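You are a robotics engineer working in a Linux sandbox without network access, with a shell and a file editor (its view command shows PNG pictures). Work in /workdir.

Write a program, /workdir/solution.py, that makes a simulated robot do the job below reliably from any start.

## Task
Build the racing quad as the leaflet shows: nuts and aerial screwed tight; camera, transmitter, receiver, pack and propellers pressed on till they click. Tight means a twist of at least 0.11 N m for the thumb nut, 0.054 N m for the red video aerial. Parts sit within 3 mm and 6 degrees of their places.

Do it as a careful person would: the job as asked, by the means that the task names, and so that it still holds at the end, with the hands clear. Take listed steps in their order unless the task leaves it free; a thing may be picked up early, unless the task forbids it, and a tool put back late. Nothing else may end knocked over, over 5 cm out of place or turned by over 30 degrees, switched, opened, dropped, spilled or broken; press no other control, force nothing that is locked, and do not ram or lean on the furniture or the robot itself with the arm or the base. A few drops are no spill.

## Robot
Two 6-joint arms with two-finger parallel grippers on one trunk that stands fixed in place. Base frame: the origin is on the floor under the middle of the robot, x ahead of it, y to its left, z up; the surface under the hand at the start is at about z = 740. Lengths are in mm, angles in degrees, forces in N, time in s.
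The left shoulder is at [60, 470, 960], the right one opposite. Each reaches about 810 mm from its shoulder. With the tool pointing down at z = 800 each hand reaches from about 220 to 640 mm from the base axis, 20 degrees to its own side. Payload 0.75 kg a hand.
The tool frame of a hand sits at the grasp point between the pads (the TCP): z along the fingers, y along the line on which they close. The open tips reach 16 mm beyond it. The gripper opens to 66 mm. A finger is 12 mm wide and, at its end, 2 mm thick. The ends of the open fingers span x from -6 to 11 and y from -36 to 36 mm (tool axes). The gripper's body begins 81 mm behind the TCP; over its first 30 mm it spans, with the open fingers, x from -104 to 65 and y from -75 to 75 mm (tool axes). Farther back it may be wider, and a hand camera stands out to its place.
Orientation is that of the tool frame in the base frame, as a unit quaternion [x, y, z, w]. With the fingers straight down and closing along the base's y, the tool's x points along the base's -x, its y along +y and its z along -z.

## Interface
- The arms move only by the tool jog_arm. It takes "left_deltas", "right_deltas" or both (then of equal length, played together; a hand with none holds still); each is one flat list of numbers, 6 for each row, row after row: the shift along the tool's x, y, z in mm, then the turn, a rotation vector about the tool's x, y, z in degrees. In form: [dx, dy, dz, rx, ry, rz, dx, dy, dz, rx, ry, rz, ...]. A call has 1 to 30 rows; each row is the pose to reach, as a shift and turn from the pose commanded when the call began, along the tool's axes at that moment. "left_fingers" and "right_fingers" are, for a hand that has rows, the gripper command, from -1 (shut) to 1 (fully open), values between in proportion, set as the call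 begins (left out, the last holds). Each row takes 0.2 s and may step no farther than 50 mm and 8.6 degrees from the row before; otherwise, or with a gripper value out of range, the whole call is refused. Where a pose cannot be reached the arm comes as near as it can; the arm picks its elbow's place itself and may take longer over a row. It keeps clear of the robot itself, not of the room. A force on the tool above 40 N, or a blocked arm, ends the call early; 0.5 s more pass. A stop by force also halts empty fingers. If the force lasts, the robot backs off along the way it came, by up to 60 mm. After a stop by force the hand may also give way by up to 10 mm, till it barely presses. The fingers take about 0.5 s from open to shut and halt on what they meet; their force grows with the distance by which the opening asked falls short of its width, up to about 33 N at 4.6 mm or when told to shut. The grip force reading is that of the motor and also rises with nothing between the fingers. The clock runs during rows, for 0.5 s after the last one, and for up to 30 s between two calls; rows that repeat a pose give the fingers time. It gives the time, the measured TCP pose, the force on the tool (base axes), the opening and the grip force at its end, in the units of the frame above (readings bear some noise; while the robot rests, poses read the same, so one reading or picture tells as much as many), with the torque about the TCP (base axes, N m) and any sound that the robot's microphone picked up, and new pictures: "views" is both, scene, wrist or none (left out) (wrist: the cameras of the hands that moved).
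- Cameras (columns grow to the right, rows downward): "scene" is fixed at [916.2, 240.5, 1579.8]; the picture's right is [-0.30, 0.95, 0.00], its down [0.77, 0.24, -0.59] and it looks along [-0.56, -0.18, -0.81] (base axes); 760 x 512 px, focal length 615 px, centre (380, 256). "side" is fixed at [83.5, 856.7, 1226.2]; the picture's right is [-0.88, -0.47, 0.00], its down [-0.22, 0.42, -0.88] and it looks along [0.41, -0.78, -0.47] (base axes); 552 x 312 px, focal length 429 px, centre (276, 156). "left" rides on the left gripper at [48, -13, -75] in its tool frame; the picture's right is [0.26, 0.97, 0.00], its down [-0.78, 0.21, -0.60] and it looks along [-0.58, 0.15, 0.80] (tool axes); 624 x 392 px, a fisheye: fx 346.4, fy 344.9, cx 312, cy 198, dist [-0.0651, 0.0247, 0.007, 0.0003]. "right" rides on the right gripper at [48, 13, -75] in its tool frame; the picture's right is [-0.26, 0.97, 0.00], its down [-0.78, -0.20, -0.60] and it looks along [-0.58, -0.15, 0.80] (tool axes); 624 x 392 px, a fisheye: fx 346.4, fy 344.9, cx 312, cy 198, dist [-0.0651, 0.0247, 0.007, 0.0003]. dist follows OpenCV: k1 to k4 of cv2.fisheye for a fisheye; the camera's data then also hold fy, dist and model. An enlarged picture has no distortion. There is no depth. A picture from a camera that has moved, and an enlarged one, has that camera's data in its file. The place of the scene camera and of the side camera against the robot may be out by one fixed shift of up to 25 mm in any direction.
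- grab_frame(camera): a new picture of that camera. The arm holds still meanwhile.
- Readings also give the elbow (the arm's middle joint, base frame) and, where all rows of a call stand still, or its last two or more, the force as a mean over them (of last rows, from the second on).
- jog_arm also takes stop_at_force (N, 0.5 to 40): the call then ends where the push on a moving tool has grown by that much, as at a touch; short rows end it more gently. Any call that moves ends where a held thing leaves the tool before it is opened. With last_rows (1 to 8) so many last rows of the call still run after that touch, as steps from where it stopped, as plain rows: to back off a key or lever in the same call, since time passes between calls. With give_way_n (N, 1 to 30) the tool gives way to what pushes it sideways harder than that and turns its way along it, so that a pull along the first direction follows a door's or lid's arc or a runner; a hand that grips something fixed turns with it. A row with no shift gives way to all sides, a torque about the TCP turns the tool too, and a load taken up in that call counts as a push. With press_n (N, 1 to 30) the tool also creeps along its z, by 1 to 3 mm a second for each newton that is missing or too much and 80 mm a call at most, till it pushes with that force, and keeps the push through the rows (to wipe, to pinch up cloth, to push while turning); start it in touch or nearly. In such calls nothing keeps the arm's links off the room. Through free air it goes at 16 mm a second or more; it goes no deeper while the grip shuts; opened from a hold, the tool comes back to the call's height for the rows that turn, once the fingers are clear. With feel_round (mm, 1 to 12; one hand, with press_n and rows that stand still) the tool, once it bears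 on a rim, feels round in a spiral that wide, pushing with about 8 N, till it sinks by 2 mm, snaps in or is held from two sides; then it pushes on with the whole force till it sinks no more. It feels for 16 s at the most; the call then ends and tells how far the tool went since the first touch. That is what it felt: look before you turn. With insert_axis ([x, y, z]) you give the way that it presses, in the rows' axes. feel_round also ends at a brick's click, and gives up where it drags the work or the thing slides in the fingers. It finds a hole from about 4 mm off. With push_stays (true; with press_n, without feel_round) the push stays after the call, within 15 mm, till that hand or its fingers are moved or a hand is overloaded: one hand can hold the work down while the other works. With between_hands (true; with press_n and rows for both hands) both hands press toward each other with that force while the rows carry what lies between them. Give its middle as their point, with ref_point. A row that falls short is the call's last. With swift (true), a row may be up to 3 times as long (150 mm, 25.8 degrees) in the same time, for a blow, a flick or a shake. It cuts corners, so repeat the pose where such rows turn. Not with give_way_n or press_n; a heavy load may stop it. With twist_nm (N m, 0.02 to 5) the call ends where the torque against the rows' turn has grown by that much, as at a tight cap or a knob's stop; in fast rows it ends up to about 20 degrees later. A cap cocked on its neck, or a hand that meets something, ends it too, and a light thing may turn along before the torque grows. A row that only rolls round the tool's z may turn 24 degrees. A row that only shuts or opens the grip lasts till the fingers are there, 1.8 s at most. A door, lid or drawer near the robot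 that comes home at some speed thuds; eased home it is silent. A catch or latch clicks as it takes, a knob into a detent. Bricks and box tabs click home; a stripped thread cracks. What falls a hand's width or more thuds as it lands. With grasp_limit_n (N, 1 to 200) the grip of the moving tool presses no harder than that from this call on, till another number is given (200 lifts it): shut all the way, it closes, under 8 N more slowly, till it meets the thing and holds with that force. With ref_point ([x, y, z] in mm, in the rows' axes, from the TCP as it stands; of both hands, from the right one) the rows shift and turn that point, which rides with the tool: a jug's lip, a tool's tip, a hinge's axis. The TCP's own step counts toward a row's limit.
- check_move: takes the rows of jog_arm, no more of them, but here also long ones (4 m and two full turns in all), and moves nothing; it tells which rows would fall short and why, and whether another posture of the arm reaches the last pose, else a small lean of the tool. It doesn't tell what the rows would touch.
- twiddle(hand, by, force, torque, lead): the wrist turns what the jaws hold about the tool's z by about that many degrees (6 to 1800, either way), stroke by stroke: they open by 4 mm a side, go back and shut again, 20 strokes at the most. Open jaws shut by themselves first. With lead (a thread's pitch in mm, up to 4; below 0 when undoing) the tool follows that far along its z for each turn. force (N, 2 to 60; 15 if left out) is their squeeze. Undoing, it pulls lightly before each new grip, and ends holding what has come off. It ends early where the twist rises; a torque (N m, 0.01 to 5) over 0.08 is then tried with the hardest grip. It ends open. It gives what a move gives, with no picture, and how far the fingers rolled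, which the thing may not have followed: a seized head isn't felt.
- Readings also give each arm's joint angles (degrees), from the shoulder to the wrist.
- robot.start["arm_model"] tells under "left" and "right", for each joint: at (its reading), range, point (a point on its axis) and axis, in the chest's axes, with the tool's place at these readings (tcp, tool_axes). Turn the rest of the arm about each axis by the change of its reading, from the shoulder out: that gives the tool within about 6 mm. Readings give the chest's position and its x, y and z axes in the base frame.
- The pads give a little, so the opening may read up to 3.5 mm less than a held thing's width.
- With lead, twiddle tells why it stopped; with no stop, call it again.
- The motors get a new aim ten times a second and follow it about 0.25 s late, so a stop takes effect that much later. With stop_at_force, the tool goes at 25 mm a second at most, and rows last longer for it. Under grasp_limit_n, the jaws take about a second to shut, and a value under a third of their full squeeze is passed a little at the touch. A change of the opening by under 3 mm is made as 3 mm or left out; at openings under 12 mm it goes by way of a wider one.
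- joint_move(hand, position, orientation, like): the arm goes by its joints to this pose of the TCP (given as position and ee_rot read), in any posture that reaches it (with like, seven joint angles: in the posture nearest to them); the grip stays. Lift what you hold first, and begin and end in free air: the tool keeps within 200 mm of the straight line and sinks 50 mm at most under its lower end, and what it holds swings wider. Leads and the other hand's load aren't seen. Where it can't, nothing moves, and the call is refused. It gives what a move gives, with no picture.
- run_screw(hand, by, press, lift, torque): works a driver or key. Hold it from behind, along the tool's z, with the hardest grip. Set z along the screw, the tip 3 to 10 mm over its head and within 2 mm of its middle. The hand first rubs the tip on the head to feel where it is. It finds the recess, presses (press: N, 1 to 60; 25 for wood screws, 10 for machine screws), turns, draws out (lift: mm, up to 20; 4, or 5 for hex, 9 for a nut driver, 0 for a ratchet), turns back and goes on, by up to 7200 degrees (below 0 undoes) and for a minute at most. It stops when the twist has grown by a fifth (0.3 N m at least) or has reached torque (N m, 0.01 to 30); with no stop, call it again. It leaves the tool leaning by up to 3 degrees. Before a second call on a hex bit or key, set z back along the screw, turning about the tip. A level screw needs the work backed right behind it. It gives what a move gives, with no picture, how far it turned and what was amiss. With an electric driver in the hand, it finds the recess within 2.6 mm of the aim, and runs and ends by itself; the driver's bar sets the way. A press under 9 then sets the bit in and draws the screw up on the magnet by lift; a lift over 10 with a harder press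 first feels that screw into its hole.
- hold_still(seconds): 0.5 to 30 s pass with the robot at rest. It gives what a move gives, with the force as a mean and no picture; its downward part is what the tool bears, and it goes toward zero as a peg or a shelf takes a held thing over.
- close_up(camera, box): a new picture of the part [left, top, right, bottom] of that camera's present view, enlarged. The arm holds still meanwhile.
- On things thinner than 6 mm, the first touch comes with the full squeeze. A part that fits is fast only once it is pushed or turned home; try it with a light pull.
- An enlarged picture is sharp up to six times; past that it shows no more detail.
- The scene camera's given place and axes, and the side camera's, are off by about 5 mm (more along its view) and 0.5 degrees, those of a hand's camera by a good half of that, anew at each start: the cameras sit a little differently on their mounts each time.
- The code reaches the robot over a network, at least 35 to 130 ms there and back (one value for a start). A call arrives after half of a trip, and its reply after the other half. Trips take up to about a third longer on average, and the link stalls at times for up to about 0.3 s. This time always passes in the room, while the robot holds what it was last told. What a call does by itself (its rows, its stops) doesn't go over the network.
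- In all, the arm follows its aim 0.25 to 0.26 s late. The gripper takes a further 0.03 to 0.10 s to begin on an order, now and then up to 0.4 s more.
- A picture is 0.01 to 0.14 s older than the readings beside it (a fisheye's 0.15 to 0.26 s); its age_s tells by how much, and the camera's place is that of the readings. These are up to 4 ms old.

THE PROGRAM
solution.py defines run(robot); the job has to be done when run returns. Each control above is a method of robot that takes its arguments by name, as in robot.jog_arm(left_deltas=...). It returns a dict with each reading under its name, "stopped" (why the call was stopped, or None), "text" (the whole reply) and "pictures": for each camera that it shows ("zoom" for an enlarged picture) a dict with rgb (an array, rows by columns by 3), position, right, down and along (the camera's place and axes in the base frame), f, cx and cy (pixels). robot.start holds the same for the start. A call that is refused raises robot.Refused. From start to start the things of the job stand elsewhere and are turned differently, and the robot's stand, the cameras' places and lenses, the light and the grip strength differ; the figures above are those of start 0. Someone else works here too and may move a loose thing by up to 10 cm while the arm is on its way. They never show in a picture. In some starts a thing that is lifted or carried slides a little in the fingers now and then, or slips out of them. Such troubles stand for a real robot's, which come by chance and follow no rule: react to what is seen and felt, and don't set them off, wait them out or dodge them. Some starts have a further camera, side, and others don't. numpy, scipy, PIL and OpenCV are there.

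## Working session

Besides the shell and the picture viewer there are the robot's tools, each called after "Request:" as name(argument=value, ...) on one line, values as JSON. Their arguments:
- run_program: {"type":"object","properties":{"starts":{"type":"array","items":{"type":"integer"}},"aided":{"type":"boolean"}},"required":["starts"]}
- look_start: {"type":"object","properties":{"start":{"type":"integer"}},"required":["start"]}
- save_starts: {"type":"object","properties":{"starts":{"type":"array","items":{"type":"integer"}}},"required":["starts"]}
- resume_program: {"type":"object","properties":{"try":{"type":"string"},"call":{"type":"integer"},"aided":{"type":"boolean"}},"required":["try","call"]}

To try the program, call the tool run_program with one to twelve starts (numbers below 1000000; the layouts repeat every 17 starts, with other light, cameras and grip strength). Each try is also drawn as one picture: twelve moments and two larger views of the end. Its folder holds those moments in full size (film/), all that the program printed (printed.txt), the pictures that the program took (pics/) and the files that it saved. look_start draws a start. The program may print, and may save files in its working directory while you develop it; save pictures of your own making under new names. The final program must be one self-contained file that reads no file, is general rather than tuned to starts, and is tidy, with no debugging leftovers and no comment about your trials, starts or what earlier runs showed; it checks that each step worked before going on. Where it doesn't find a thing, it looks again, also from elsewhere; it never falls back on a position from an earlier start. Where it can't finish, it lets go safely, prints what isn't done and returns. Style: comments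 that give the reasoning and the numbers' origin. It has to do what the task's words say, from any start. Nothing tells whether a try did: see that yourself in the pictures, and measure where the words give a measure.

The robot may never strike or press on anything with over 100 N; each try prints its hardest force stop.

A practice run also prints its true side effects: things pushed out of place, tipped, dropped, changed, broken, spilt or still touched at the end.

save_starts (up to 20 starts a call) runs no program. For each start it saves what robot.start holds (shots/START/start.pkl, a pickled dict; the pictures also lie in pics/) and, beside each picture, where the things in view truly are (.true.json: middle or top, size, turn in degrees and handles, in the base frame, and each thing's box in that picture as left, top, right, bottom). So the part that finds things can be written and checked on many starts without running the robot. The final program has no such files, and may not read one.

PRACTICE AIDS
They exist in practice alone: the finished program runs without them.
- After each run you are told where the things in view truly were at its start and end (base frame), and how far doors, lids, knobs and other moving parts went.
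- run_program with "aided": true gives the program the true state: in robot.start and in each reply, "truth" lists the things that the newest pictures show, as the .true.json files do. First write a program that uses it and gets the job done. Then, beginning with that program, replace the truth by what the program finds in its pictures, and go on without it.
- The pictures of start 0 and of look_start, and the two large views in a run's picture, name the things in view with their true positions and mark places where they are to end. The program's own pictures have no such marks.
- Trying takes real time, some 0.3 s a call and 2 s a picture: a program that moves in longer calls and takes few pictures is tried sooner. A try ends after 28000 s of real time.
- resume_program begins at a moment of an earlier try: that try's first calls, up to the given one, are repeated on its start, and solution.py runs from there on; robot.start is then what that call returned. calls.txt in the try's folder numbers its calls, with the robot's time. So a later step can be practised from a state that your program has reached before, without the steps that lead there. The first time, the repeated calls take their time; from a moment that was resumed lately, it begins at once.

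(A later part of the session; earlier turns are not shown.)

```bash
cd /workdir && cat src/d_vision.py src/e_grid.py
```

```text
# ============================================================================
# Pictures, and fitting shapes to them.
# ============================================================================
def likeness(hsv, colour):
    """How well pixels fit the colours of these indices, from 0 to 1."""
    hue, wide, s0, s1, v0, v1 = np.moveaxis(COLOUR_TABLE[colour], -1, 0)
    off = np.abs((hsv[..., 0] - hue + 180) % 360 - 180)
    s, v = hsv[..., 1], hsv[..., 2]
    least = np.minimum((wide - off) / 8, np.minimum(s - s0, s1 - s) / 0.12)
    return np.clip(0.5 + np.minimum(least, np.minimum(v - v0, v1 - v) / 0.2), 0, 1)


def lookup(image, pixels):
    flat = np.ascontiguousarray(pixels, np.float32).reshape(-1, 2)
    padded = np.resize(flat, (-(-len(flat) // 1000), 1000, 2))
    values = cv2.remap(image, padded, None, cv2.INTER_LINEAR, borderMode=cv2.BORDER_REPLICATE)
    return values.reshape(-1, *image.shape[2:])[:len(flat)].reshape(*pixels.shape[:-1], *image.shape[2:])


class Picture:
    """An enlarged picture (so free of distortion) and the pose of its camera."""

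    RECENT = collections.deque()        # only the pictures used last keep their large working copies

    def __init__(self, data, camera, grey=None):
        self.rgb, self.camera = np.asarray(data["rgb"], np.uint8), camera
        self.f, self.middle = data["f"], np.array([data["cx"], data["cy"]])
        self.size = np.array(self.rgb.shape[1::-1])
        self.blockers = []
        self.grey = self._mat_colour(grey)
        self._copies = {}

    def _kept(self, name, make):
        if self in self.RECENT:
            self.RECENT.remove(self)
        self.RECENT.append(self)
        if len(self.RECENT) > 4:
            self.RECENT.popleft()._copies.clear()
        if name not in self._copies:
            self._copies[name] = make()
        return self._copies[name]

    def _mat_colour(self, last):
        """The mat is the largest pale, nearly grey area; it sets the white balance."""
        small = cv2.resize(self.rgb, (78, 78), interpolation=cv2.INTER_AREA).reshape(-1, 3) + 1.0
        hue = small / small.mean(1, keepdims=True)
        like = (small.mean(1) > 90) & (np.abs(hue - (0.96, 1.0, 1.04)).max(1) < 0.14)
        if last is not None:
            like &= np.abs(hue - last / last.mean()).max(1) < 0.05
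        if like.mean() < 0.1:
            return np.array([165.0, 172.0, 178.0]) if last is None else last
        return np.median(small[like], axis=0)

    @property
    def balanced(self):
        """The colours, scaled so that the mat has brightness 1 and is as blue-grey as it is."""
        gain = (np.array([0.94, 0.98, 1.0]) / self.grey).astype(np.float32)
        return self._kept("balanced", lambda: cv2.GaussianBlur(self.rgb.astype(np.float32), (0, 0), 0.8) * gain)

    def like_mat(self):
        """Where the picture has the mat's tint, which the wood, the paper and the floor lack."""
        red, green, blue = cv2.split(cv2.GaussianBlur(self.balanced, (0, 0), 3))
        return (green > 0.33) & (np.abs(blue - red - 0.09 * green) < 0.1 * green) \
            & (np.abs(blue + red - 2 * green) < 0.12 * green)

    def colour_at(self, pixels):
        rgb = lookup(self.balanced, pixels)
        return cv2.cvtColor(rgb.reshape(-1, 1, 3), cv2.COLOR_RGB2HSV).reshape(rgb.shape)

    def _slopes(self, blur):
        """The products of the colour slopes, as shares of the brightness around."""
        smooth = cv2.GaussianBlur(self.rgb.astype(np.float32), (0, 0), blur)
        level = cv2.blur(smooth.mean(2), (int(6 * blur) | 1,) * 2) + 30
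        dx, dy = (cv2.Sobel(smooth, cv2.CV_32F, k, 1 - k) for k in (1, 0))
        sums = np.dstack([np.einsum("ijk,ijk->ij", a, b) for a, b in ((dx, dx), (dx, dy), (dy, dy))])
        return sums * (((blur + 0.8) * 0.18 / level) ** 2)[..., None]

    def edge_strength(self, pixels, normals, blur):
        """The step of colour across lines with these normals, less that along them."""
        xx, xy, yy = np.moveaxis(lookup(self._kept(blur, lambda: self._slopes(blur)), pixels), -1, 0)
        nx, ny = normals[..., 0], normals[..., 1]
        across = xx * nx * nx + 2 * xy * nx * ny + yy * ny * ny
        return np.sqrt(np.maximum(across - 3 * (xx + yy - across), 0))

    def project(self, points):
        """Pixels and depths of points of the world."""
        local = (points - self.camera[:3, 3]) @ self.camera[:3, :3]
        return self.middle + self.f * local[..., :2] / np.maximum(local[..., 2:], 1), local[..., 2]

    def rays(self, pixels):
        flat = (np.asarray(pixels, float) - self.middle) / self.f
        return np.concatenate([flat, np.ones_like(flat[..., :1])], -1) @ self.camera[:3, :3].T

    def on_level(self, pixels, z):
        rays, eye = self.rays(pixels), self.camera[:3, 3]
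        return eye + rays * ((z - eye[2]) / np.minimum(rays[..., 2], -1e-3))[..., None]

    def inside(self, pixels, margin=3):
        return ((pixels > margin) & (pixels < self.size - 1 - margin)).all(-1)

    def open_view(self, others=()):
        """A mask of the pixels that neither the fingers nor the other things cover."""
        mask = np.ones(self.size[::-1], np.uint8)
        for shape, T, margin in self._covers(others):
            for solid in shape.solids:
                pixels, depths = self.project(apply(T, solid.vertices))
                if depths.min() > 2:
                    hull = cv2.convexHull(pixels.astype(np.int32))
                    cv2.fillConvexPoly(mask, hull, 0)
                    cv2.polylines(mask, [hull], True, 0, int(min(2 * (margin + 0.7) * self.f / depths.mean() + 2, 99)))
        return mask

    def _covers(self, others):
        return [(s, self.camera @ T, margin) for s, T, margin in self.blockers] + [(s, T, 0.0) for s, T in others]

    def shows(self, points, others=()):
        """Which points lie in the picture with neither the fingers nor other things before them."""
        pixels, depths = self.project(points)
        seen = self.inside(pixels) & (depths > 20)
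        for shape, T, margin in self._covers(others):
            back = inv(T)
            eye = apply(back, self.camera[:3, 3])
            local = apply(back, points[seen])
            seen[seen] = ~shape.hides(local + (margin + 0.5) * unit(eye - local), eye, margin)
        return seen


def outline(shape, T, picture, others=(), most=600, only=None):
    """The shape's edge points that the picture should show, and what is known of each."""
    eye = apply(inv(T), picture.camera[:3, 3])
    facing = np.einsum("knc,nc->kn", shape.edge_normals, unit(eye - shape.edge_points))
    front = facing > 0
    rim = front[0] != front[1]
    wanted = rim | (facing.min(0) > 0.15) & (shape.edge_sharp | shape.edge_printed)
    index = np.nonzero(wanted if only is None else wanted & only)[0]
    index = index[picture.inside(picture.project(apply(T, shape.edge_points[index]))[0])]
    share = min(1.0, 1.6 * most / max(len(index), 1))
    index = index[:int(1.6 * most)]
    points = shape.edge_points[index]
    index = index[~shape.hides(points, eye)]
    points, along, out = shape.edge_points[index], shape.edge_along[index], shape.edge_out[index]
    # A rounded edge shows its rim where the line of sight grazes it.
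    graze = unit(np.cross(along, eye - points))
    graze *= np.where((graze * out).sum(1) < 0, -1, 1)[:, None]
    bulge = np.where(rim[index, None], graze, out)
    points = apply(T, points + shape.edge_bevel[index, None] * (bulge - 2 ** 0.5 * out))
    seen = picture.shows(points, others)
    index, points = index[seen], points[seen]
    normals = graze[seen] @ T[:3, :3].T
    pixels, depths = picture.project(points)
    across = normals @ picture.camera[:3, :2]
    stretch = picture.f / depths / np.maximum(np.linalg.norm(across, axis=1), 1e-6)
    foreshortening = np.linalg.norm(np.cross(along[seen], unit(eye - shape.edge_points[index])), axis=1)
    face = np.argmax(facing[:, index], axis=0)
    return dict(index=index, points=points, normals=normals, pixels=pixels, across=unit(across),
                scale=stretch, length=shape.edge_length[index] * foreshortening / share,
                colour=shape.edge_colours[face, index], crease=~(rim | shape.edge_printed)[index])


def edges_near(picture, line, reach):
    """Up to four edges of the picture across each outline point: offsets in mm and merits."""
    scale = float(np.median(line["scale"]))
    pixels = float(np.clip(reach * scale, 3, 90))
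    blur = 1.0 if pixels < 16 else 2.0
    steps = np.arange(-int(pixels / blur) - 1, int(pixels / blur) + 2) * blur
    across = line["across"][:, None]
    strength = picture.edge_strength(line["pixels"][:, None] + steps[:, None] * across, across, blur)
    before, here, after = strength[:, :-2], strength[:, 1:-1], strength[:, 2:]
    peaks = np.where((here > before) & (here >= after), here, 0)
    best = np.argsort(-peaks / (1 + np.abs(steps[1:-1]) / pixels), axis=1)[:, :4]
    before, here, after, peaks = (np.take_along_axis(a, best, 1) for a in (before, here, after, peaks))
    offset = steps[1:-1][best] + blur * np.clip(
        0.5 * (before - after) / np.minimum(before - 2 * here + after, -1e-9), -0.5, 0.5)
    # An edge is the likelier ours, the more its inner side has our colour and its outer has not.
    aside = np.clip(0.6 * scale, 2, 4)
    colour = line["colour"][:, None]
    inner, outer = (likeness(picture.colour_at(
        line["pixels"][:, None] + (offset + d)[..., None] * across), colour) for d in (-aside, aside))
    rim = TELLING[colour] & ~line["crease"][:, None]
    merit = peaks ** 2 / (peaks ** 2 + 0.07 ** 2) * (0.2 + 0.8 * inner) * (1 - 0.4 * outer * rim)
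    return offset / line["scale"][:, None], merit


class Fit:
    """A fitted pose, how well its edges and colours agree, and how sure it is."""

    def __init__(self, T, edges=0.0, length=0.0, colours=0.0, area=0.0, information=None):
        self.T, self.edges, self.length = T, edges, length
        self.colours, self.area, self.information = colours, area, information

    @property
    def quality(self):
        """From 0 to 1; a right pose gets over a half.  Little to go by counts against it."""
        return (0.7 * self.edges + 0.3 * self.colours) * self.length / (self.length + 10)


def belief(turn, move, R=None):
    """The information of a pose known to these degrees and mm about and along the axes R."""
    R = np.eye(3) if R is None else R
    information = np.zeros((6, 6))
    information[:3, :3] = R @ np.diag(np.radians(np.ones(3) * turn) ** -2.0) @ R.T
    information[3:, 3:] = R @ np.diag((np.ones(3) * move) ** -2.0) @ R.T
    return information


def edge_equations(picture, line, offset, merit, centre, step, width):
    """Weights and residuals of the edges once the pose has made a step (turn, move)."""
    J = np.c_[np.cross(line["points"] - centre, line["normals"]), line["normals"]]
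    miss = offset - (J @ step)[:, None]
    pull = merit * np.exp(-0.5 * (miss / width) ** 2)
    pull /= pull.sum(1, keepdims=True) + 0.25
    # Errors of the model and of the edge run on along some 8 mm, so count that as one reading.
    noise = np.hypot(0.12, 0.5 / line["scale"]) + 0.15 * width + 0.15 * line["crease"]
    weight = pull * (line["length"] / 8 / noise ** 2)[:, None]
    return J, weight.sum(1), (weight * offset).sum(1)


def fit(shape, T, pictures, prior, reach=4.0, others=(), most=500, only=None, finest=0.0):
    """Move the shape from T, held back by the prior, till its edges lie on those of the pictures.

    It looks 'reach' mm to either side at first, and half as far in each further round.
    """
    first, anchor = T, apply(T, shape.centre)
    information = prior
    while True:
        centre = apply(T, shape.centre)
        lines = [(p, outline(shape, T, p, others, most, only)) for p in pictures]
        lines = [(p, line, *edges_near(p, line, reach)) for p, line in lines if len(line["index"]) > 5]
        if not lines:
            return Fit(T, information=prior)
        pixel = 1 / max(np.median(line["scale"]) for _, line, _, _ in lines)
        least = max(0.25, 0.9 * pixel, finest)
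        gone = np.r_[log_rot(T[:3, :3] @ first[:3, :3].T), centre - anchor]
        step = np.zeros(6)
        for width in np.maximum(reach * np.array([0.6, 0.5, 0.4, 0.33, 0.27, 0.22, 0.2]), least):
            information, pull = prior.copy(), -prior @ gone
            for p, line, offset, merit in lines:
                J, weight, target = edge_equations(p, line, offset, merit, centre, step, width)
                information += J.T @ (J * weight[:, None])
                pull += J.T @ target
            step = np.linalg.solve(information, pull)
        T = shift(step[3:]) @ about(centre, exp_rot(step[:3])) @ T
        if reach <= 3.2 * least:
            return judge(shape, T, pictures, others, most, only, information)
        reach = max(reach / 2, 3 * least)


def judge(shape, T, pictures, others=(), most=500, only=None, information=None):
    """How much of the shape's outline and colour the pictures bear out at this pose."""
    length, found, (area, agreeing) = 0.0, 0.0, np.zeros((2, len(COLOURS)))
    for picture in pictures:
        line = outline(shape, T, picture, others, most, only)
        if len(line["index"]) <= 5:
            continue
        width = max(0.35, 0.9 / np.median(line["scale"]))
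        offset, merit = edges_near(picture, line, 2.5 * width)
        support = np.minimum(1.5 * merit, 1) * np.exp(-0.5 * (offset / width) ** 2)
        weight = line["length"] * np.where(line["crease"], 0.5, 1)
        length, found = length + weight.sum(), found + weight @ support.max(1)
        eye = apply(inv(T), picture.camera[:3, 3])
        points, colours = shape.face_points[:most], shape.face_colours[:most]
        facing = (shape.face_normals[:most] * unit(eye - points)).sum(1)
        seen = (facing > 0.1) & TELLING[colours]
        seen[seen] = ~shape.hides(points[seen], eye)
        seen[seen] = picture.shows(apply(T, points[seen]), others)
        if seen.any():
            like = likeness(picture.colour_at(picture.project(apply(T, points[seen]))[0]), colours[seen])
            weight = facing[seen] * shape.face_area * len(shape.face_points) / len(points)
            area += np.bincount(colours[seen], weight, len(area))
            agreeing += np.bincount(colours[seen], weight * like, len(area))
    # A small patch of another colour tells much, so each colour counts by the root of its area.
    colours = (agreeing / np.sqrt(area + 1e-6)).sum() / np.sqrt(area + 1e-6).sum()
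    return Fit(T, found / max(length, 1e-6), length, colours, area.sum(), information)


# ============================================================================
# The mat's grid tells where a camera truly is: wholly, but for steps of one
# square.  The world frame is the base frame, shifted so that the grid's lines
# lie at multiples of its pitch.
# ============================================================================
PITCH = 20.0
TABLE, MAT = 740.0, 749.0


class Grid:
    """The faint bright lines in a picture, as rays of the camera."""

    def __init__(self, picture, on_mat=None):
        camera = picture.camera
        distance = (camera[2, 3] - MAT) / max(0.4, -camera[2, 2])
        pixels, normals, self.weights = self._ridges(picture, distance)
        R = camera[:3, :3]
        here = picture.on_level(pixels, MAT)
        along = unit(picture.on_level(pixels + normals[:, ::-1] * (-1, 1), MAT) - here)
        rays = picture.rays(pixels)
        self.axis = np.argmin(np.abs(along[:, :2]), axis=1)
        keep = (np.abs(along[:, :2]).min(1) < 0.3) & (unit(rays)[:, 2] < -0.4)
        if on_mat is not None:
            keep &= on_mat(here)
        self.rays, self.axis, self.weights = rays[keep] @ R, self.axis[keep], self.weights[keep]
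        self.usable = min((self.axis == k).sum() for k in (0, 1)) > 100
        self.pixels_a_mm = picture.f / distance

    @staticmethod
    def _ridges(picture, distance):
        """Points on crests of brightness about 1 mm wide, away from edges and colour."""
        rgb = picture.rgb.astype(np.float32)
        s = float(np.clip(0.55 * picture.f / distance, 1.3, 4))
        smooth = cv2.GaussianBlur(np.log(rgb.mean(2) + 8), (0, 0), s)

        def slope(image, k):
            return cv2.Sobel(image, cv2.CV_32F, 1 - k, k, scale=1 / 8)

        gx, gy = slope(smooth, 0), slope(smooth, 1)
        xx, xy, yy = slope(gx, 0), slope(gx, 1), slope(gy, 1)
        bend = (xx + yy - np.sqrt((xx - yy) ** 2 + 4 * xy ** 2)) / 2
        bad = (np.hypot(gx, gy) * s > 0.06) | ~picture.like_mat()
        bad = cv2.dilate(bad.astype(np.uint8), np.ones((int(4 * s) | 1,) * 2, np.uint8)) > 0
        bad[:6] = bad[-6:] = bad[:, :6] = bad[:, -6:] = True
        v, u = np.nonzero((-bend * s * s > 0.003) & ~bad)
        a = 0.5 * np.arctan2(2 * xy[v, u], (xx - yy)[v, u]) + np.pi / 2
        normals = np.c_[np.cos(a), np.sin(a)]
        crest = -(gx[v, u] * normals[:, 0] + gy[v, u] * normals[:, 1]) / bend[v, u]
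        # Grain makes short crests, a line long ones.
        crests = np.zeros(bad.shape, np.uint8)
        crests[v, u] = np.abs(crest) < 0.6
        _, labels, stats, _ = cv2.connectedComponentsWithStats(crests)
        on = (crests[v, u] > 0) & (stats[labels[v, u], 2:4].max(1) > 5 * s + 2)
        weights = np.minimum(-bend[v, u] * s * s / 0.015, 1)
        return (np.c_[u, v] + crest[:, None] * normals)[on], normals[on], weights[on]

    def _sharpness(self, k, R, height, angles):
        """How sharply one family of lines bunches, for each turn about z and tilt along it."""
        mine = np.nonzero(self.axis == k)[0]
        mine = mine[np.argsort(-self.weights[mine])[:2000]]
        weights = np.tile(self.weights[mine], len(angles))
        cos, sin = (f(np.radians(angles))[:, None] for f in (np.cos, np.sin))
        table = []
        for yaw in angles:
            r = self.rays[mine] @ (rot(Z, yaw) @ R).T
            place = r[:, k] * height / -(r[:, 2] * cos + (1 - 2 * k) * r[:, 1 - k] * sin)
            place = (np.clip(place + 600, 0, 1198) + 1200 * np.arange(len(angles))[:, None]).ravel()
            low, size = place.astype(int), 1200 * len(angles)
            counts = np.bincount(low, weights * (low + 1 - place), size) \
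                + np.bincount(low + 1, weights * (place - low), size)
            counts = counts.reshape(len(angles), -1)
            table.append(((counts - cv2.blur(counts, (9, 1))) ** 2).sum(1))
        return np.array(table) / np.max(table)

    def search(self, camera):
        """The camera's pose, from a guess that may be 9 degrees and a sixth in height out."""
        R, eye = camera[:3, :3], camera[:3, 3].copy()
        angles = np.arange(-9, 9.1, 0.5)
        first, second = (self._sharpness(k, R, eye[2] - MAT, angles) for k in (0, 1))
        i = np.argmax(first.max(1) + second.max(1))
        R = exp_rot(np.radians([angles[first[i].argmax()], angles[second[i].argmax()], 0])) \
            @ rot(Z, angles[i]) @ R
        rays = self.rays @ R.T
        heights = (eye[2] - MAT) * np.arange(0.84, 1.16, 0.003)
        waves = [(self.weights * np.exp(2j * np.pi * rays[:, k] / -rays[:, 2] * heights[:, None] / PITCH)
                  )[:, self.axis == k].sum(1) for k in (0, 1)]
        i = np.argmax(abs(waves[0]) + abs(waves[1]))
        eye[2] = MAT + heights[i]
        for k in (0, 1):
            eye[k] += wrap(-np.angle(waves[k][i]) / (2 * np.pi) * PITCH - eye[k], PITCH)
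        return self.track(pose(R, eye), belief(2, 8))

    def track(self, camera, prior):
        """The pose near the guess that lays the lines on the grid, its information, or None."""
        first, rows = camera, np.arange(len(self.axis))
        # Some 15 mm of a clear line count as one reading, good to 0.12 mm.
        worth = self.weights / (15 * self.pixels_a_mm) / 0.12 ** 2
        for width in (6, 4.5, 3, 2.2, 1.5, 1, 0.8, 0.7, 0.6, 0.6):
            rays = self.rays @ camera[:3, :3].T
            rays *= ((MAT - camera[2, 3]) / rays[:, 2])[:, None]
            miss = wrap(camera[self.axis, 3] + rays[rows, self.axis], PITCH)
            normals = np.eye(3)[self.axis]
            normals[:, 2] = -rays[rows, self.axis] / rays[:, 2]
            J = np.c_[np.cross(rays, normals), normals]
            weight = worth * np.clip(1 - (miss / width) ** 2, 0, 1) ** 2 * min(1, 1.5 / width)
            information = J.T @ (J * weight[:, None])
            pull = -J.T @ (weight * miss) - prior @ gap(camera, first)
            camera = stepped(camera, np.linalg.solve(information + prior, pull))
        on = np.abs(miss) < 0.5
        if self.weights[on].sum() < 0.35 * self.weights.sum() \
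                or min(worth[on & (self.axis == k)].sum() for k in (0, 1)) < 150:
            return None
        return camera, information
```

```bash
cd /workdir && cat src/f_kinematics.py src/g_arm.py exp/e13.py
```

```text
# ============================================================================
# The arm: waist, shoulder and elbow, then roll, pitch and roll at the wrist.
# Lengths and limits are those of robot.start["arm_model"].
# ============================================================================
UPPER = np.array([59.55, 0, 300.0])
FORE, HAND = 300.0, 199.8
CRANK = np.degrees(np.arctan2(UPPER[0], UPPER[2]))     # the elbow's angle with the arm straight
LOWEST = np.array([-175, -104, CRANK + 13, -175, 12, -175])
HIGHEST = np.array([175, 70, 178, 175, 126, 175])


def chain(q):
    """The tool's pose, and each joint's axis and a point on it, all from the shoulder."""
    R, p, axes, points = np.eye(3), np.zeros(q.shape[:-1] + (3,)), [], []
    for j, (axis, link) in enumerate(zip((2, 1, 1, 2, 1, 2), (0 * Z, UPPER, FORE * Z, 0 * Z, 0 * Z, HAND * Z))):
        R = R @ spin(axis, q[..., j])
        axes.append(R[..., axis])
        points.append(p)
        p = p + R @ link
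    return pose(R, p), np.stack(axes, -2), np.stack(points, -2)


def jacobian(q, point=None):
    """The turn (radians) and the move of a point of the tool for one degree of each joint."""
    T, axes, points = chain(q)
    point = T[..., :3, 3] if point is None else point
    columns = np.concatenate([axes, np.cross(axes, point[..., None, :] - points)], -1)
    return np.radians(np.swapaxes(columns, -1, -2))


def solve_joints(T):
    """The angles that reach poses given from the shoulder, elbow up; NaN where too far."""
    R = T[..., :3, :3]
    x, y, z = np.moveaxis(T[..., :3, 3] - HAND * R[..., 2], -1, 0)
    upper = norm(UPPER)
    cos = (x * x + y * y + z * z - upper ** 2 - FORE ** 2) / (2 * upper * FORE)
    bend = np.arccos(np.where(np.abs(cos) < 1, cos, np.nan))
    waist, elbow = np.degrees(np.arctan2(y, x)), np.degrees(bend) + CRANK
    lift = np.arctan2(np.hypot(x, y), z) - np.arctan2(FORE * np.sin(bend), upper + FORE * cos)
    lift = np.degrees(lift) - CRANK
    M = spin(1, -lift - elbow) @ spin(2, -waist) @ R
    wrist = [np.arctan2(M[..., 1, 2], M[..., 0, 2]), np.arccos(np.clip(M[..., 2, 2], -1, 1)),
             np.arctan2(M[..., 2, 1], -M[..., 2, 0])]
    return np.stack([waist, lift, elbow, *np.degrees(wrist)], -1)


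def leeway(q):
    """The degrees left to the nearest limit; far below 0 for a pose that is out of reach."""
    return np.nan_to_num(np.minimum(q - LOWEST, HIGHEST - q).min(-1), nan=-999)


def weights_on(q):
    """Roughly the torque (N m) that the arm's own weight puts on each joint."""
    T, axes, points = chain(q)
    elbow, wrist = points[..., 2, :], points[..., 3, :]
    masses = ((1, 0.8, 0.6 * elbow), (2, 0.5, (elbow + wrist) / 2), (5, 0.9, wrist + 100 * T[..., :3, 2]))
    return sum(kg * 0.00981 * (np.cross(at[..., None, :] - points, -Z) * axes).sum(-1) * (np.arange(6) <= last)
               for last, kg, at in masses)


class Calibration:
    """What lies between an arm's readings and the truth, learnt from its camera's fixes.

    Each joint is off by a constant, by its load and a little by its own angle;
    the shoulder stands and leans a little amiss, and so does the camera.
    """

    SPREAD = np.r_[np.full(6, 3.0), np.full(6, 0.5), np.full(12, 0.35), np.full(3, 0.5), np.full(3, 8.0),
                   np.full(3, 0.4), np.full(3, 1.5)]
    ROUGH = np.diag(np.r_[np.radians([0.12] * 3), [0.45] * 3] ** 2)     # what the model leaves over

    def __init__(self, shoulder, mount):
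        self.shoulder, self.mount = shoulder, mount
        self.x, self.covariance = np.zeros(len(self.SPREAD)), np.diag(self.SPREAD ** 2)
        self.fixes = []

    @staticmethod
    def _terms(q):
        a = np.radians(q - (0, 30, 70, 0, 70, 0))
        return np.stack([np.ones_like(q), weights_on(q), np.sin(a), np.cos(a) - 1], -2)

    def _offsets(self, q):
        return (self._terms(q) * self.x[:24].reshape(4, 6)).sum(-2)

    @property
    def _base(self):
        return pose(exp_rot(np.radians(self.x[24:27])), self.shoulder + self.x[27:30])

    @property
    def _seat(self):
        """The tool's frame, as the camera sees the fingers, against the arm's last link."""
        return pose(exp_rot(np.radians(self.x[30:33])), self.x[33:36])

    def tool(self, q):
        return self._base @ chain(q + self._offsets(q))[0] @ self._seat

    def joints(self, T):
        true = solve_joints(inv(self._base) @ T @ inv(self._seat))
        q = true
        for _ in range(3):
            q = true - self._offsets(q)
        return q

    def _slopes(self, q):
        """The camera's poses at these readings, and how each unknown moves them."""
        tool = self.tool(q)
        camera = tool @ self.mount
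        eye = camera[:, :3, 3]
        J = jacobian(q + self._offsets(q), eye - self._base[:3, 3])
        blocks = [(J[:, :, None, :] * self._terms(q)[:, None]).reshape(len(q), 6, 24)]
        for frame in (pose(None, np.tile(self._base[:3, 3], (len(q), 1))), tool):
            axes = np.swapaxes(frame[:, :3, :3], 1, 2)
            turn = np.radians(np.concatenate([axes, np.cross(axes, (eye - frame[:, :3, 3])[:, None])], 2))
            blocks += [np.swapaxes(b, 1, 2) for b in (turn, np.concatenate([0 * axes, axes], 2))]
        return camera, np.concatenate(blocks, 2)

    def doubt(self, q):
        """The covariance of the camera's pose at a reading."""
        J = self._slopes(q[None])[1][0]
        return J @ self.covariance @ J.T + self.ROUGH

    def learn(self, rounds=2, slack=0.0):
        """Fit all fixes.  Their x and y count to the nearest square, and less with slack (mm)."""
        q, seen, noise = (np.array(column) for column in zip(*self.fixes))
        information = np.linalg.inv(noise + self.ROUGH + np.diag([0, 0, 0, 1, 1, 0]) * slack ** 2)
        prior = np.diag(self.SPREAD ** -2)
        for k in range(rounds):
            camera, J = self._slopes(q)
            miss = gap(seen, camera)
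            miss[:, 3:5] = wrap(miss[:, 3:5], PITCH)
            size = np.einsum("ni,nij,nj->n", miss, information, miss)
            weighted = information / (1 + size / max(15, 2 * np.median(size)))[:, None, None] @ J
            self.covariance = np.linalg.inv(prior + np.einsum("nia,nib->ab", J, weighted))
            self.x = self.x + self.covariance @ (np.einsum("nia,ni->a", weighted, miss) - prior @ self.x)
        return miss

    def begin(self):
        """The first fit: by turn and height alone, then with the grid's phase that suits best."""
        miss = self.learn(6, slack=1000)
        self.x[27:29] += np.angle(np.exp(2j * np.pi * miss[:, 3:5] / PITCH).sum(0)) / (2 * np.pi) * PITCH
        for slack in (5, 2, 0):
            miss = self.learn(3, slack)
        return miss


# ============================================================================
# Moving an arm and looking with its camera.
# ============================================================================
OPEN = 66.0


class Arm:
    """One arm.  Paths are lists of joint readings; poses are true poses of the tool."""

    # Every joint comes to its last stop the same way round, so friction leaves it
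    # short by a like amount each time.  The run-up lifts the tool some 30 mm.
    RUN_UP = np.array([-0.7, -2.5, -1.5, 1.5, 1.5, 1.5])
    RUN_IN = (1, 1, 0.7, 0.5, 0.35, 0.22, 0.12, 0.06, 0.02, 0)

    def __init__(self, robot, side):
        self.robot, self.side = robot, side
        self.sign = 1 if side == "left" else -1
        start = robot.start
        self.shoulder = np.add(start["arm_model"][side]["point"][1], start["chest position"])
        self.read(start)
        self.aim, self.lag = self.q.copy(), np.zeros(6)
        self.way = np.zeros(6)
        # How far each joint trails its aim (degrees) going up in angle, and going down.
        self.trail = np.array([[-0.14, -0.42, -0.4, -0.2, -0.2, -0.2], [0.12, 1.3, 0.4, 0.2, 0.25, 0.15]])
        self.last_short = np.array([-0.16, -0.37, -0.31, 0.14, 0.17, 0.03])
        self.lens = {k: v for k, v in start["pictures"][side].items() if k != "rgb"}
        axes = Rotation.from_matrix(np.array([self.lens[k] for k in ("right", "down", "along")]).T)
        mount = inv(chain(self.q)[0]) @ pose(axes.as_matrix(), self.lens["position"] - self.shoulder)
        self.calibration = Calibration(self.shoulder, mount)
        self.patch, self.patched_at = np.zeros(6), EYE
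        self.grey = None
        self.held, self.in_hand = None, EYE

    def read(self, reply):
        """The tool's pose is read more finely than the joints, so it sharpens their angles."""
        side = self.side
        q = np.delete(reply[side + "_joint angles"], 2) * np.where([1, 0, 0, 1, 0, 1], -self.sign, 1)
        read = pose(Rotation.from_quat(reply[side + "_ee_rot"]).as_matrix(),
                    reply[side + "_position"] - self.shoulder)
        J, trust = jacobian(q), belief(0.04, 0.06)
        self.q = q + np.linalg.solve(J.T @ trust @ J + np.eye(6) / 0.03 ** 2,
                                     J.T @ trust @ gap(read, chain(q)[0]))
        self.reply, self.width = reply, reply[side + "_grip_width"]
        self.force = np.array(reply.get(side + "_mean force", reply[side + "_ft_force"]), float)

    # ------------------------------------------------------------ true poses
    @property
    def mount(self):
        return self.calibration.mount

    def _patch(self, T):
        """The newest fix mends the calibration, the less the farther from where it was made."""
        way = gap(T, self.patched_at)
        share = np.exp(-(norm(way[3:]) / 150) ** 2 - (norm(way[:3]) / 0.6) ** 2)
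        centre = self.patched_at[:3, 3]
        return shift(share * self.patch[3:]) @ about(centre, exp_rot(share * self.patch[:3]))

    def tool_at(self, q):
        T = self.calibration.tool(q)
        return self._patch(T) @ T

    @property
    def tool(self):
        return self.tool_at(self.q)

    def joints(self, T):
        return self.calibration.joints(inv(self._patch(T)) @ T)

    def truly(self, camera):
        """Take this as where the camera truly is now."""
        self.patched_at = self.calibration.tool(self.q)
        self.patch = gap(camera @ inv(self.mount), self.patched_at)

    # ---------------------------------------------------------------- moving
    def send(self, aims, **options):
        """Play these joint aims as rows.  False if the robot stopped on the way."""
        rows, last = [], self.aim
        for aim in aims:
            step = gap(*chain(np.array([aim, last]))[0])
            count = int(max(norm(step[3:]) / 44, np.degrees(norm(step[:3])) / 7.5, np.abs(aim - last).max() / 12)) + 1
            rows += [last + (aim - last) * (k + 1) / count for k in range(count)]
            last = aim
        for part in np.array_split(np.array(rows), -(-len(rows) // 30)):
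            steps = inv(chain(self.aim)[0]) @ chain(part)[0]
            deltas = np.c_[steps[:, :3, 3], np.degrees(log_rot(steps[:, :3, :3]))]
            self.read(self.robot.jog_arm(**{self.side + "_deltas": deltas.ravel().tolist()}, **options))
            self.aim = part[-1]
            if self.reply["stopped"]:
                # A stop makes the pose reached the pose commanded.
                self.aim, self.lag, self.way = self.q.copy(), np.zeros(6), np.zeros(6)
                return False
        return True

    def _trail(self, q, way):
        """The shoulder's friction grows with its load, which is 6 N m halfway out."""
        load = np.ones(6)
        load[1] = max(weights_on(q)[1], 1.5) / 6
        return np.where(way > 0, self.trail[0], self.trail[1] * load), load

    def follow(self, path, pace=38.0, rest=2, **options):
        """Go along a path at up to 'pace' mm a row, easing in and out.

        Where a joint turns round, its aim first jumps across the band in which it sticks.
        """
        path = np.array([self.q, *path])
        steps = np.diff(path, axis=0)
        middles = np.einsum("nij,nj->ni", jacobian(path[:-1] + steps / 2), steps)
        lengths = np.maximum(np.linalg.norm(middles[:, 3:], axis=1),
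                             np.maximum(300 * np.linalg.norm(middles[:, :3], axis=1), 3 * np.abs(steps).max(1)))
        marks = np.r_[0, np.cumsum(lengths + 1e-6)]
        aims, gone, speed, last = [], 0.0, 0.0, self.q
        self.lag = self.q - self.aim
        while gone < marks[-1]:
            speed = min(pace, 1.6 * speed + 0.2 * pace, 0.55 * (marks[-1] - gone) + 0.8)
            gone = min(gone + speed, marks[-1])
            q = np.array([np.interp(gone, marks, column) for column in path.T])
            ahead = np.array([np.interp(gone + 4, marks, column) for column in path.T]) - last
            moving = np.abs(ahead) > 0.12
            turned = moving & (np.sign(ahead) != self.way)
            self.way = np.where(moving, np.sign(ahead), self.way)
            renew = turned | moving & (gone > 25)
            self.lag = np.where(renew, self._trail(q, self.way)[0], self.lag)
            aims.append(q - self.lag)
            last = q
        went = self.send(aims + aims[-1:] * rest, **options)
        if went and marks[-1] > 60:
            trail, load = self._trail(self.q, self.way)
            tail = path[-1] - np.array([np.interp(marks[-1] - 30, marks, column) for column in path.T])
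            miss = np.clip(self.q - self.aim - trail, -0.5, 0.5) * (tail * self.way > 0.6)
            self.trail += 0.2 * miss * np.array([self.way > 0, (self.way < 0) / load])
        return went

    def line(self, T):
        """The path that takes the tool straight to a pose."""
        here = self.tool
        step = gap(T, here)
        count = int(max(norm(step[3:]) / 12, np.degrees(norm(step[:3])) / 5)) + 1
        return [self.joints(between(here, T, (k + 1) / count)) for k in range(count)]

    def settle(self, T, point=(0, 0, 0), within=0.4, tries=6):
        """Bring a point of the tool over its place, with run-ups till it is near enough."""
        goal = self.joints(T)
        for k in range(tries):
            aim = goal - self.last_short
            if not self.send([aim + share * self.RUN_UP for share in self.RUN_IN] + [aim]):
                return False
            self.way = -np.sign(self.RUN_UP)
            self.last_short += 0.4 * np.clip(self.q - goal, -0.6, 0.6)
            miss = apply(self.tool, point) - apply(T, point)
            if norm(miss[:2]) < within * (1 + 0.2 * k) and abs(miss[2]) < 1.5:
                break
        return True

    def fingers(self, width, **options):
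        command = float(np.clip(2 * width / OPEN - 1, -1, 1))
        return self.send([self.aim] * 3, **{self.side + "_fingers": command}, **options)

    # --------------------------------------------------------------- looking
    def zoom(self, target=None, radius=60.0):
        """An enlarged picture of a ball round the target, or of the whole middle of the view."""
        camera, lens = self.tool @ self.mount, self.lens
        size, centre, half = np.array([624, 392]), np.array([312, 196]), 196
        if target is not None:
            local = apply(inv(camera), target)
            off = np.arctan2(norm(local[:2]), local[2])
            centre = (lens["cx"], lens["cy"]) + lens["f"] * off * (1 + lens["dist"][0] * off ** 2) * unit(local[:2])
            half = int(np.clip(lens["f"] * np.arctan2(radius, norm(local)), 55, 196))
        corner = np.clip(centre - half, 0, size - 2 * half).astype(int)
        box = np.r_[corner, corner + 2 * half].tolist()
        picture = Picture(self.robot.close_up(camera=self.side, box=box)["pictures"]["zoom"], camera, self.grey)
        self.grey = picture.grey
        picture.q, picture.width = self.q, self.width
        return picture


DOWN=np.diag([-1.,1,-1])
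def view(arm,target,dist,azimuth,dip,roll=0,ray=(-.42,.13,.9)):
    """camera ray 'ray' (tool axes) hits the target, coming along azimuth, dip from the vertical"""
    ray=unit(np.array(ray)*[1,arm.sign,1]);R=rot(Z,azimuth)@rot(Y,-dip)@rot(Z,roll)@DOWN@align(ray,Z)
    T=pose(R,np.array(target)-R@(arm.mount[:3,3]+ray*dist));return arm.joints(T)
def views(arm,target,dist,turn,dip):
    az=heading(np.array(target)-arm.shoulder)
    for k in range(12):
        q=view(arm,target,dist,az+turn*(1-k/12),dip+2*k)
        if leeway(q)>3: return q
def park(arm): arm.follow([arm.joints(pose(DOWN,(300,400*arm.sign,1040)))])
def survey(arm):
    P=[]
    for x,y,d,turn,dip in ((330,400,290,-10,22),(450,330,300,50,32),(580,400,300,10,25),(580,190,310,20,28),(450,230,290,-50,30),(330,190,290,25,22),(330,0,300,-15,25),(450,90,300,35,32),(570,10,320,0,30)):
        q=views(arm,(x,y*arm.sign,MAT),d,turn*arm.sign,dip)
        if q is None: print('no view',x,y);continue
        arm.follow([q],rest=3);p=arm.zoom();g=Grid(p);o=g.search(p.camera) if g.usable else None;P.append(p)
        if o: arm.calibration.fixes.append((p.q,o[0],np.linalg.inv(o[1]+belief(30,100))))
    m=arm.calibration.begin();m[:,:3]*=57.3;print(arm.side,len(m),m.std(0),arm.calibration.x[:6],arm.calibration.x[27:30])
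    for p in P: p.camera=arm.calibration.tool(p.q)@arm.mount
def finger_pics(arm):
    arm.follow([arm.joints(pose(rot(Z,-30*arm.sign)@rot(Y,15)@DOWN,(450,230*arm.sign,930)))],rest=3)
    for w in (40,16,66):
        arm.fingers(w);arm.send([arm.aim]*3);arm.zoom(apply(arm.tool,(0,0,5)),55)
def run(robot):
    L,R=Arm(robot,'left'),Arm(robot,'right');park(R)
    for a in (L,R):
        TAG[0]='survey';survey(a);TAG[0]='finger';finger_pics(a);park(a)
    note(x=[a.calibration.x for a in (L,R)],mount=[a.mount for a in (L,R)],trail=[a.trail for a in (L,R)])
    if not EXTRA: return
    TAG[0]='leaflet'
    for t in ((700,60,780),(700,-50,780),(700,-160,780),(770,60,850),(770,-50,850),(770,-160,850)):
        q=views(R,t,250,-25,45)
        if q is not None: R.follow([q],rest=3);R.zoom(np.array(t,float),85)
    TAG[0]='hand';R.fingers(40)
    for yaw in (0,45,90,135,180,-90,-45):
        R.follow([R.joints(pose(rot(Z,yaw+30)@DOWN,(400,-90,900)))],rest=3)
        for tz,dip,dist in ((915,80,190),(990,100,300)):
            L.follow([view(L,(400,-90,tz),dist,-60,dip,ray=(-.5,.15,.85))],rest=3);p=L.zoom(np.array([400,-90,tz]),dist*.5);note(n=p.n,other=R.tool,width=R.width)
EXTRA=False
```

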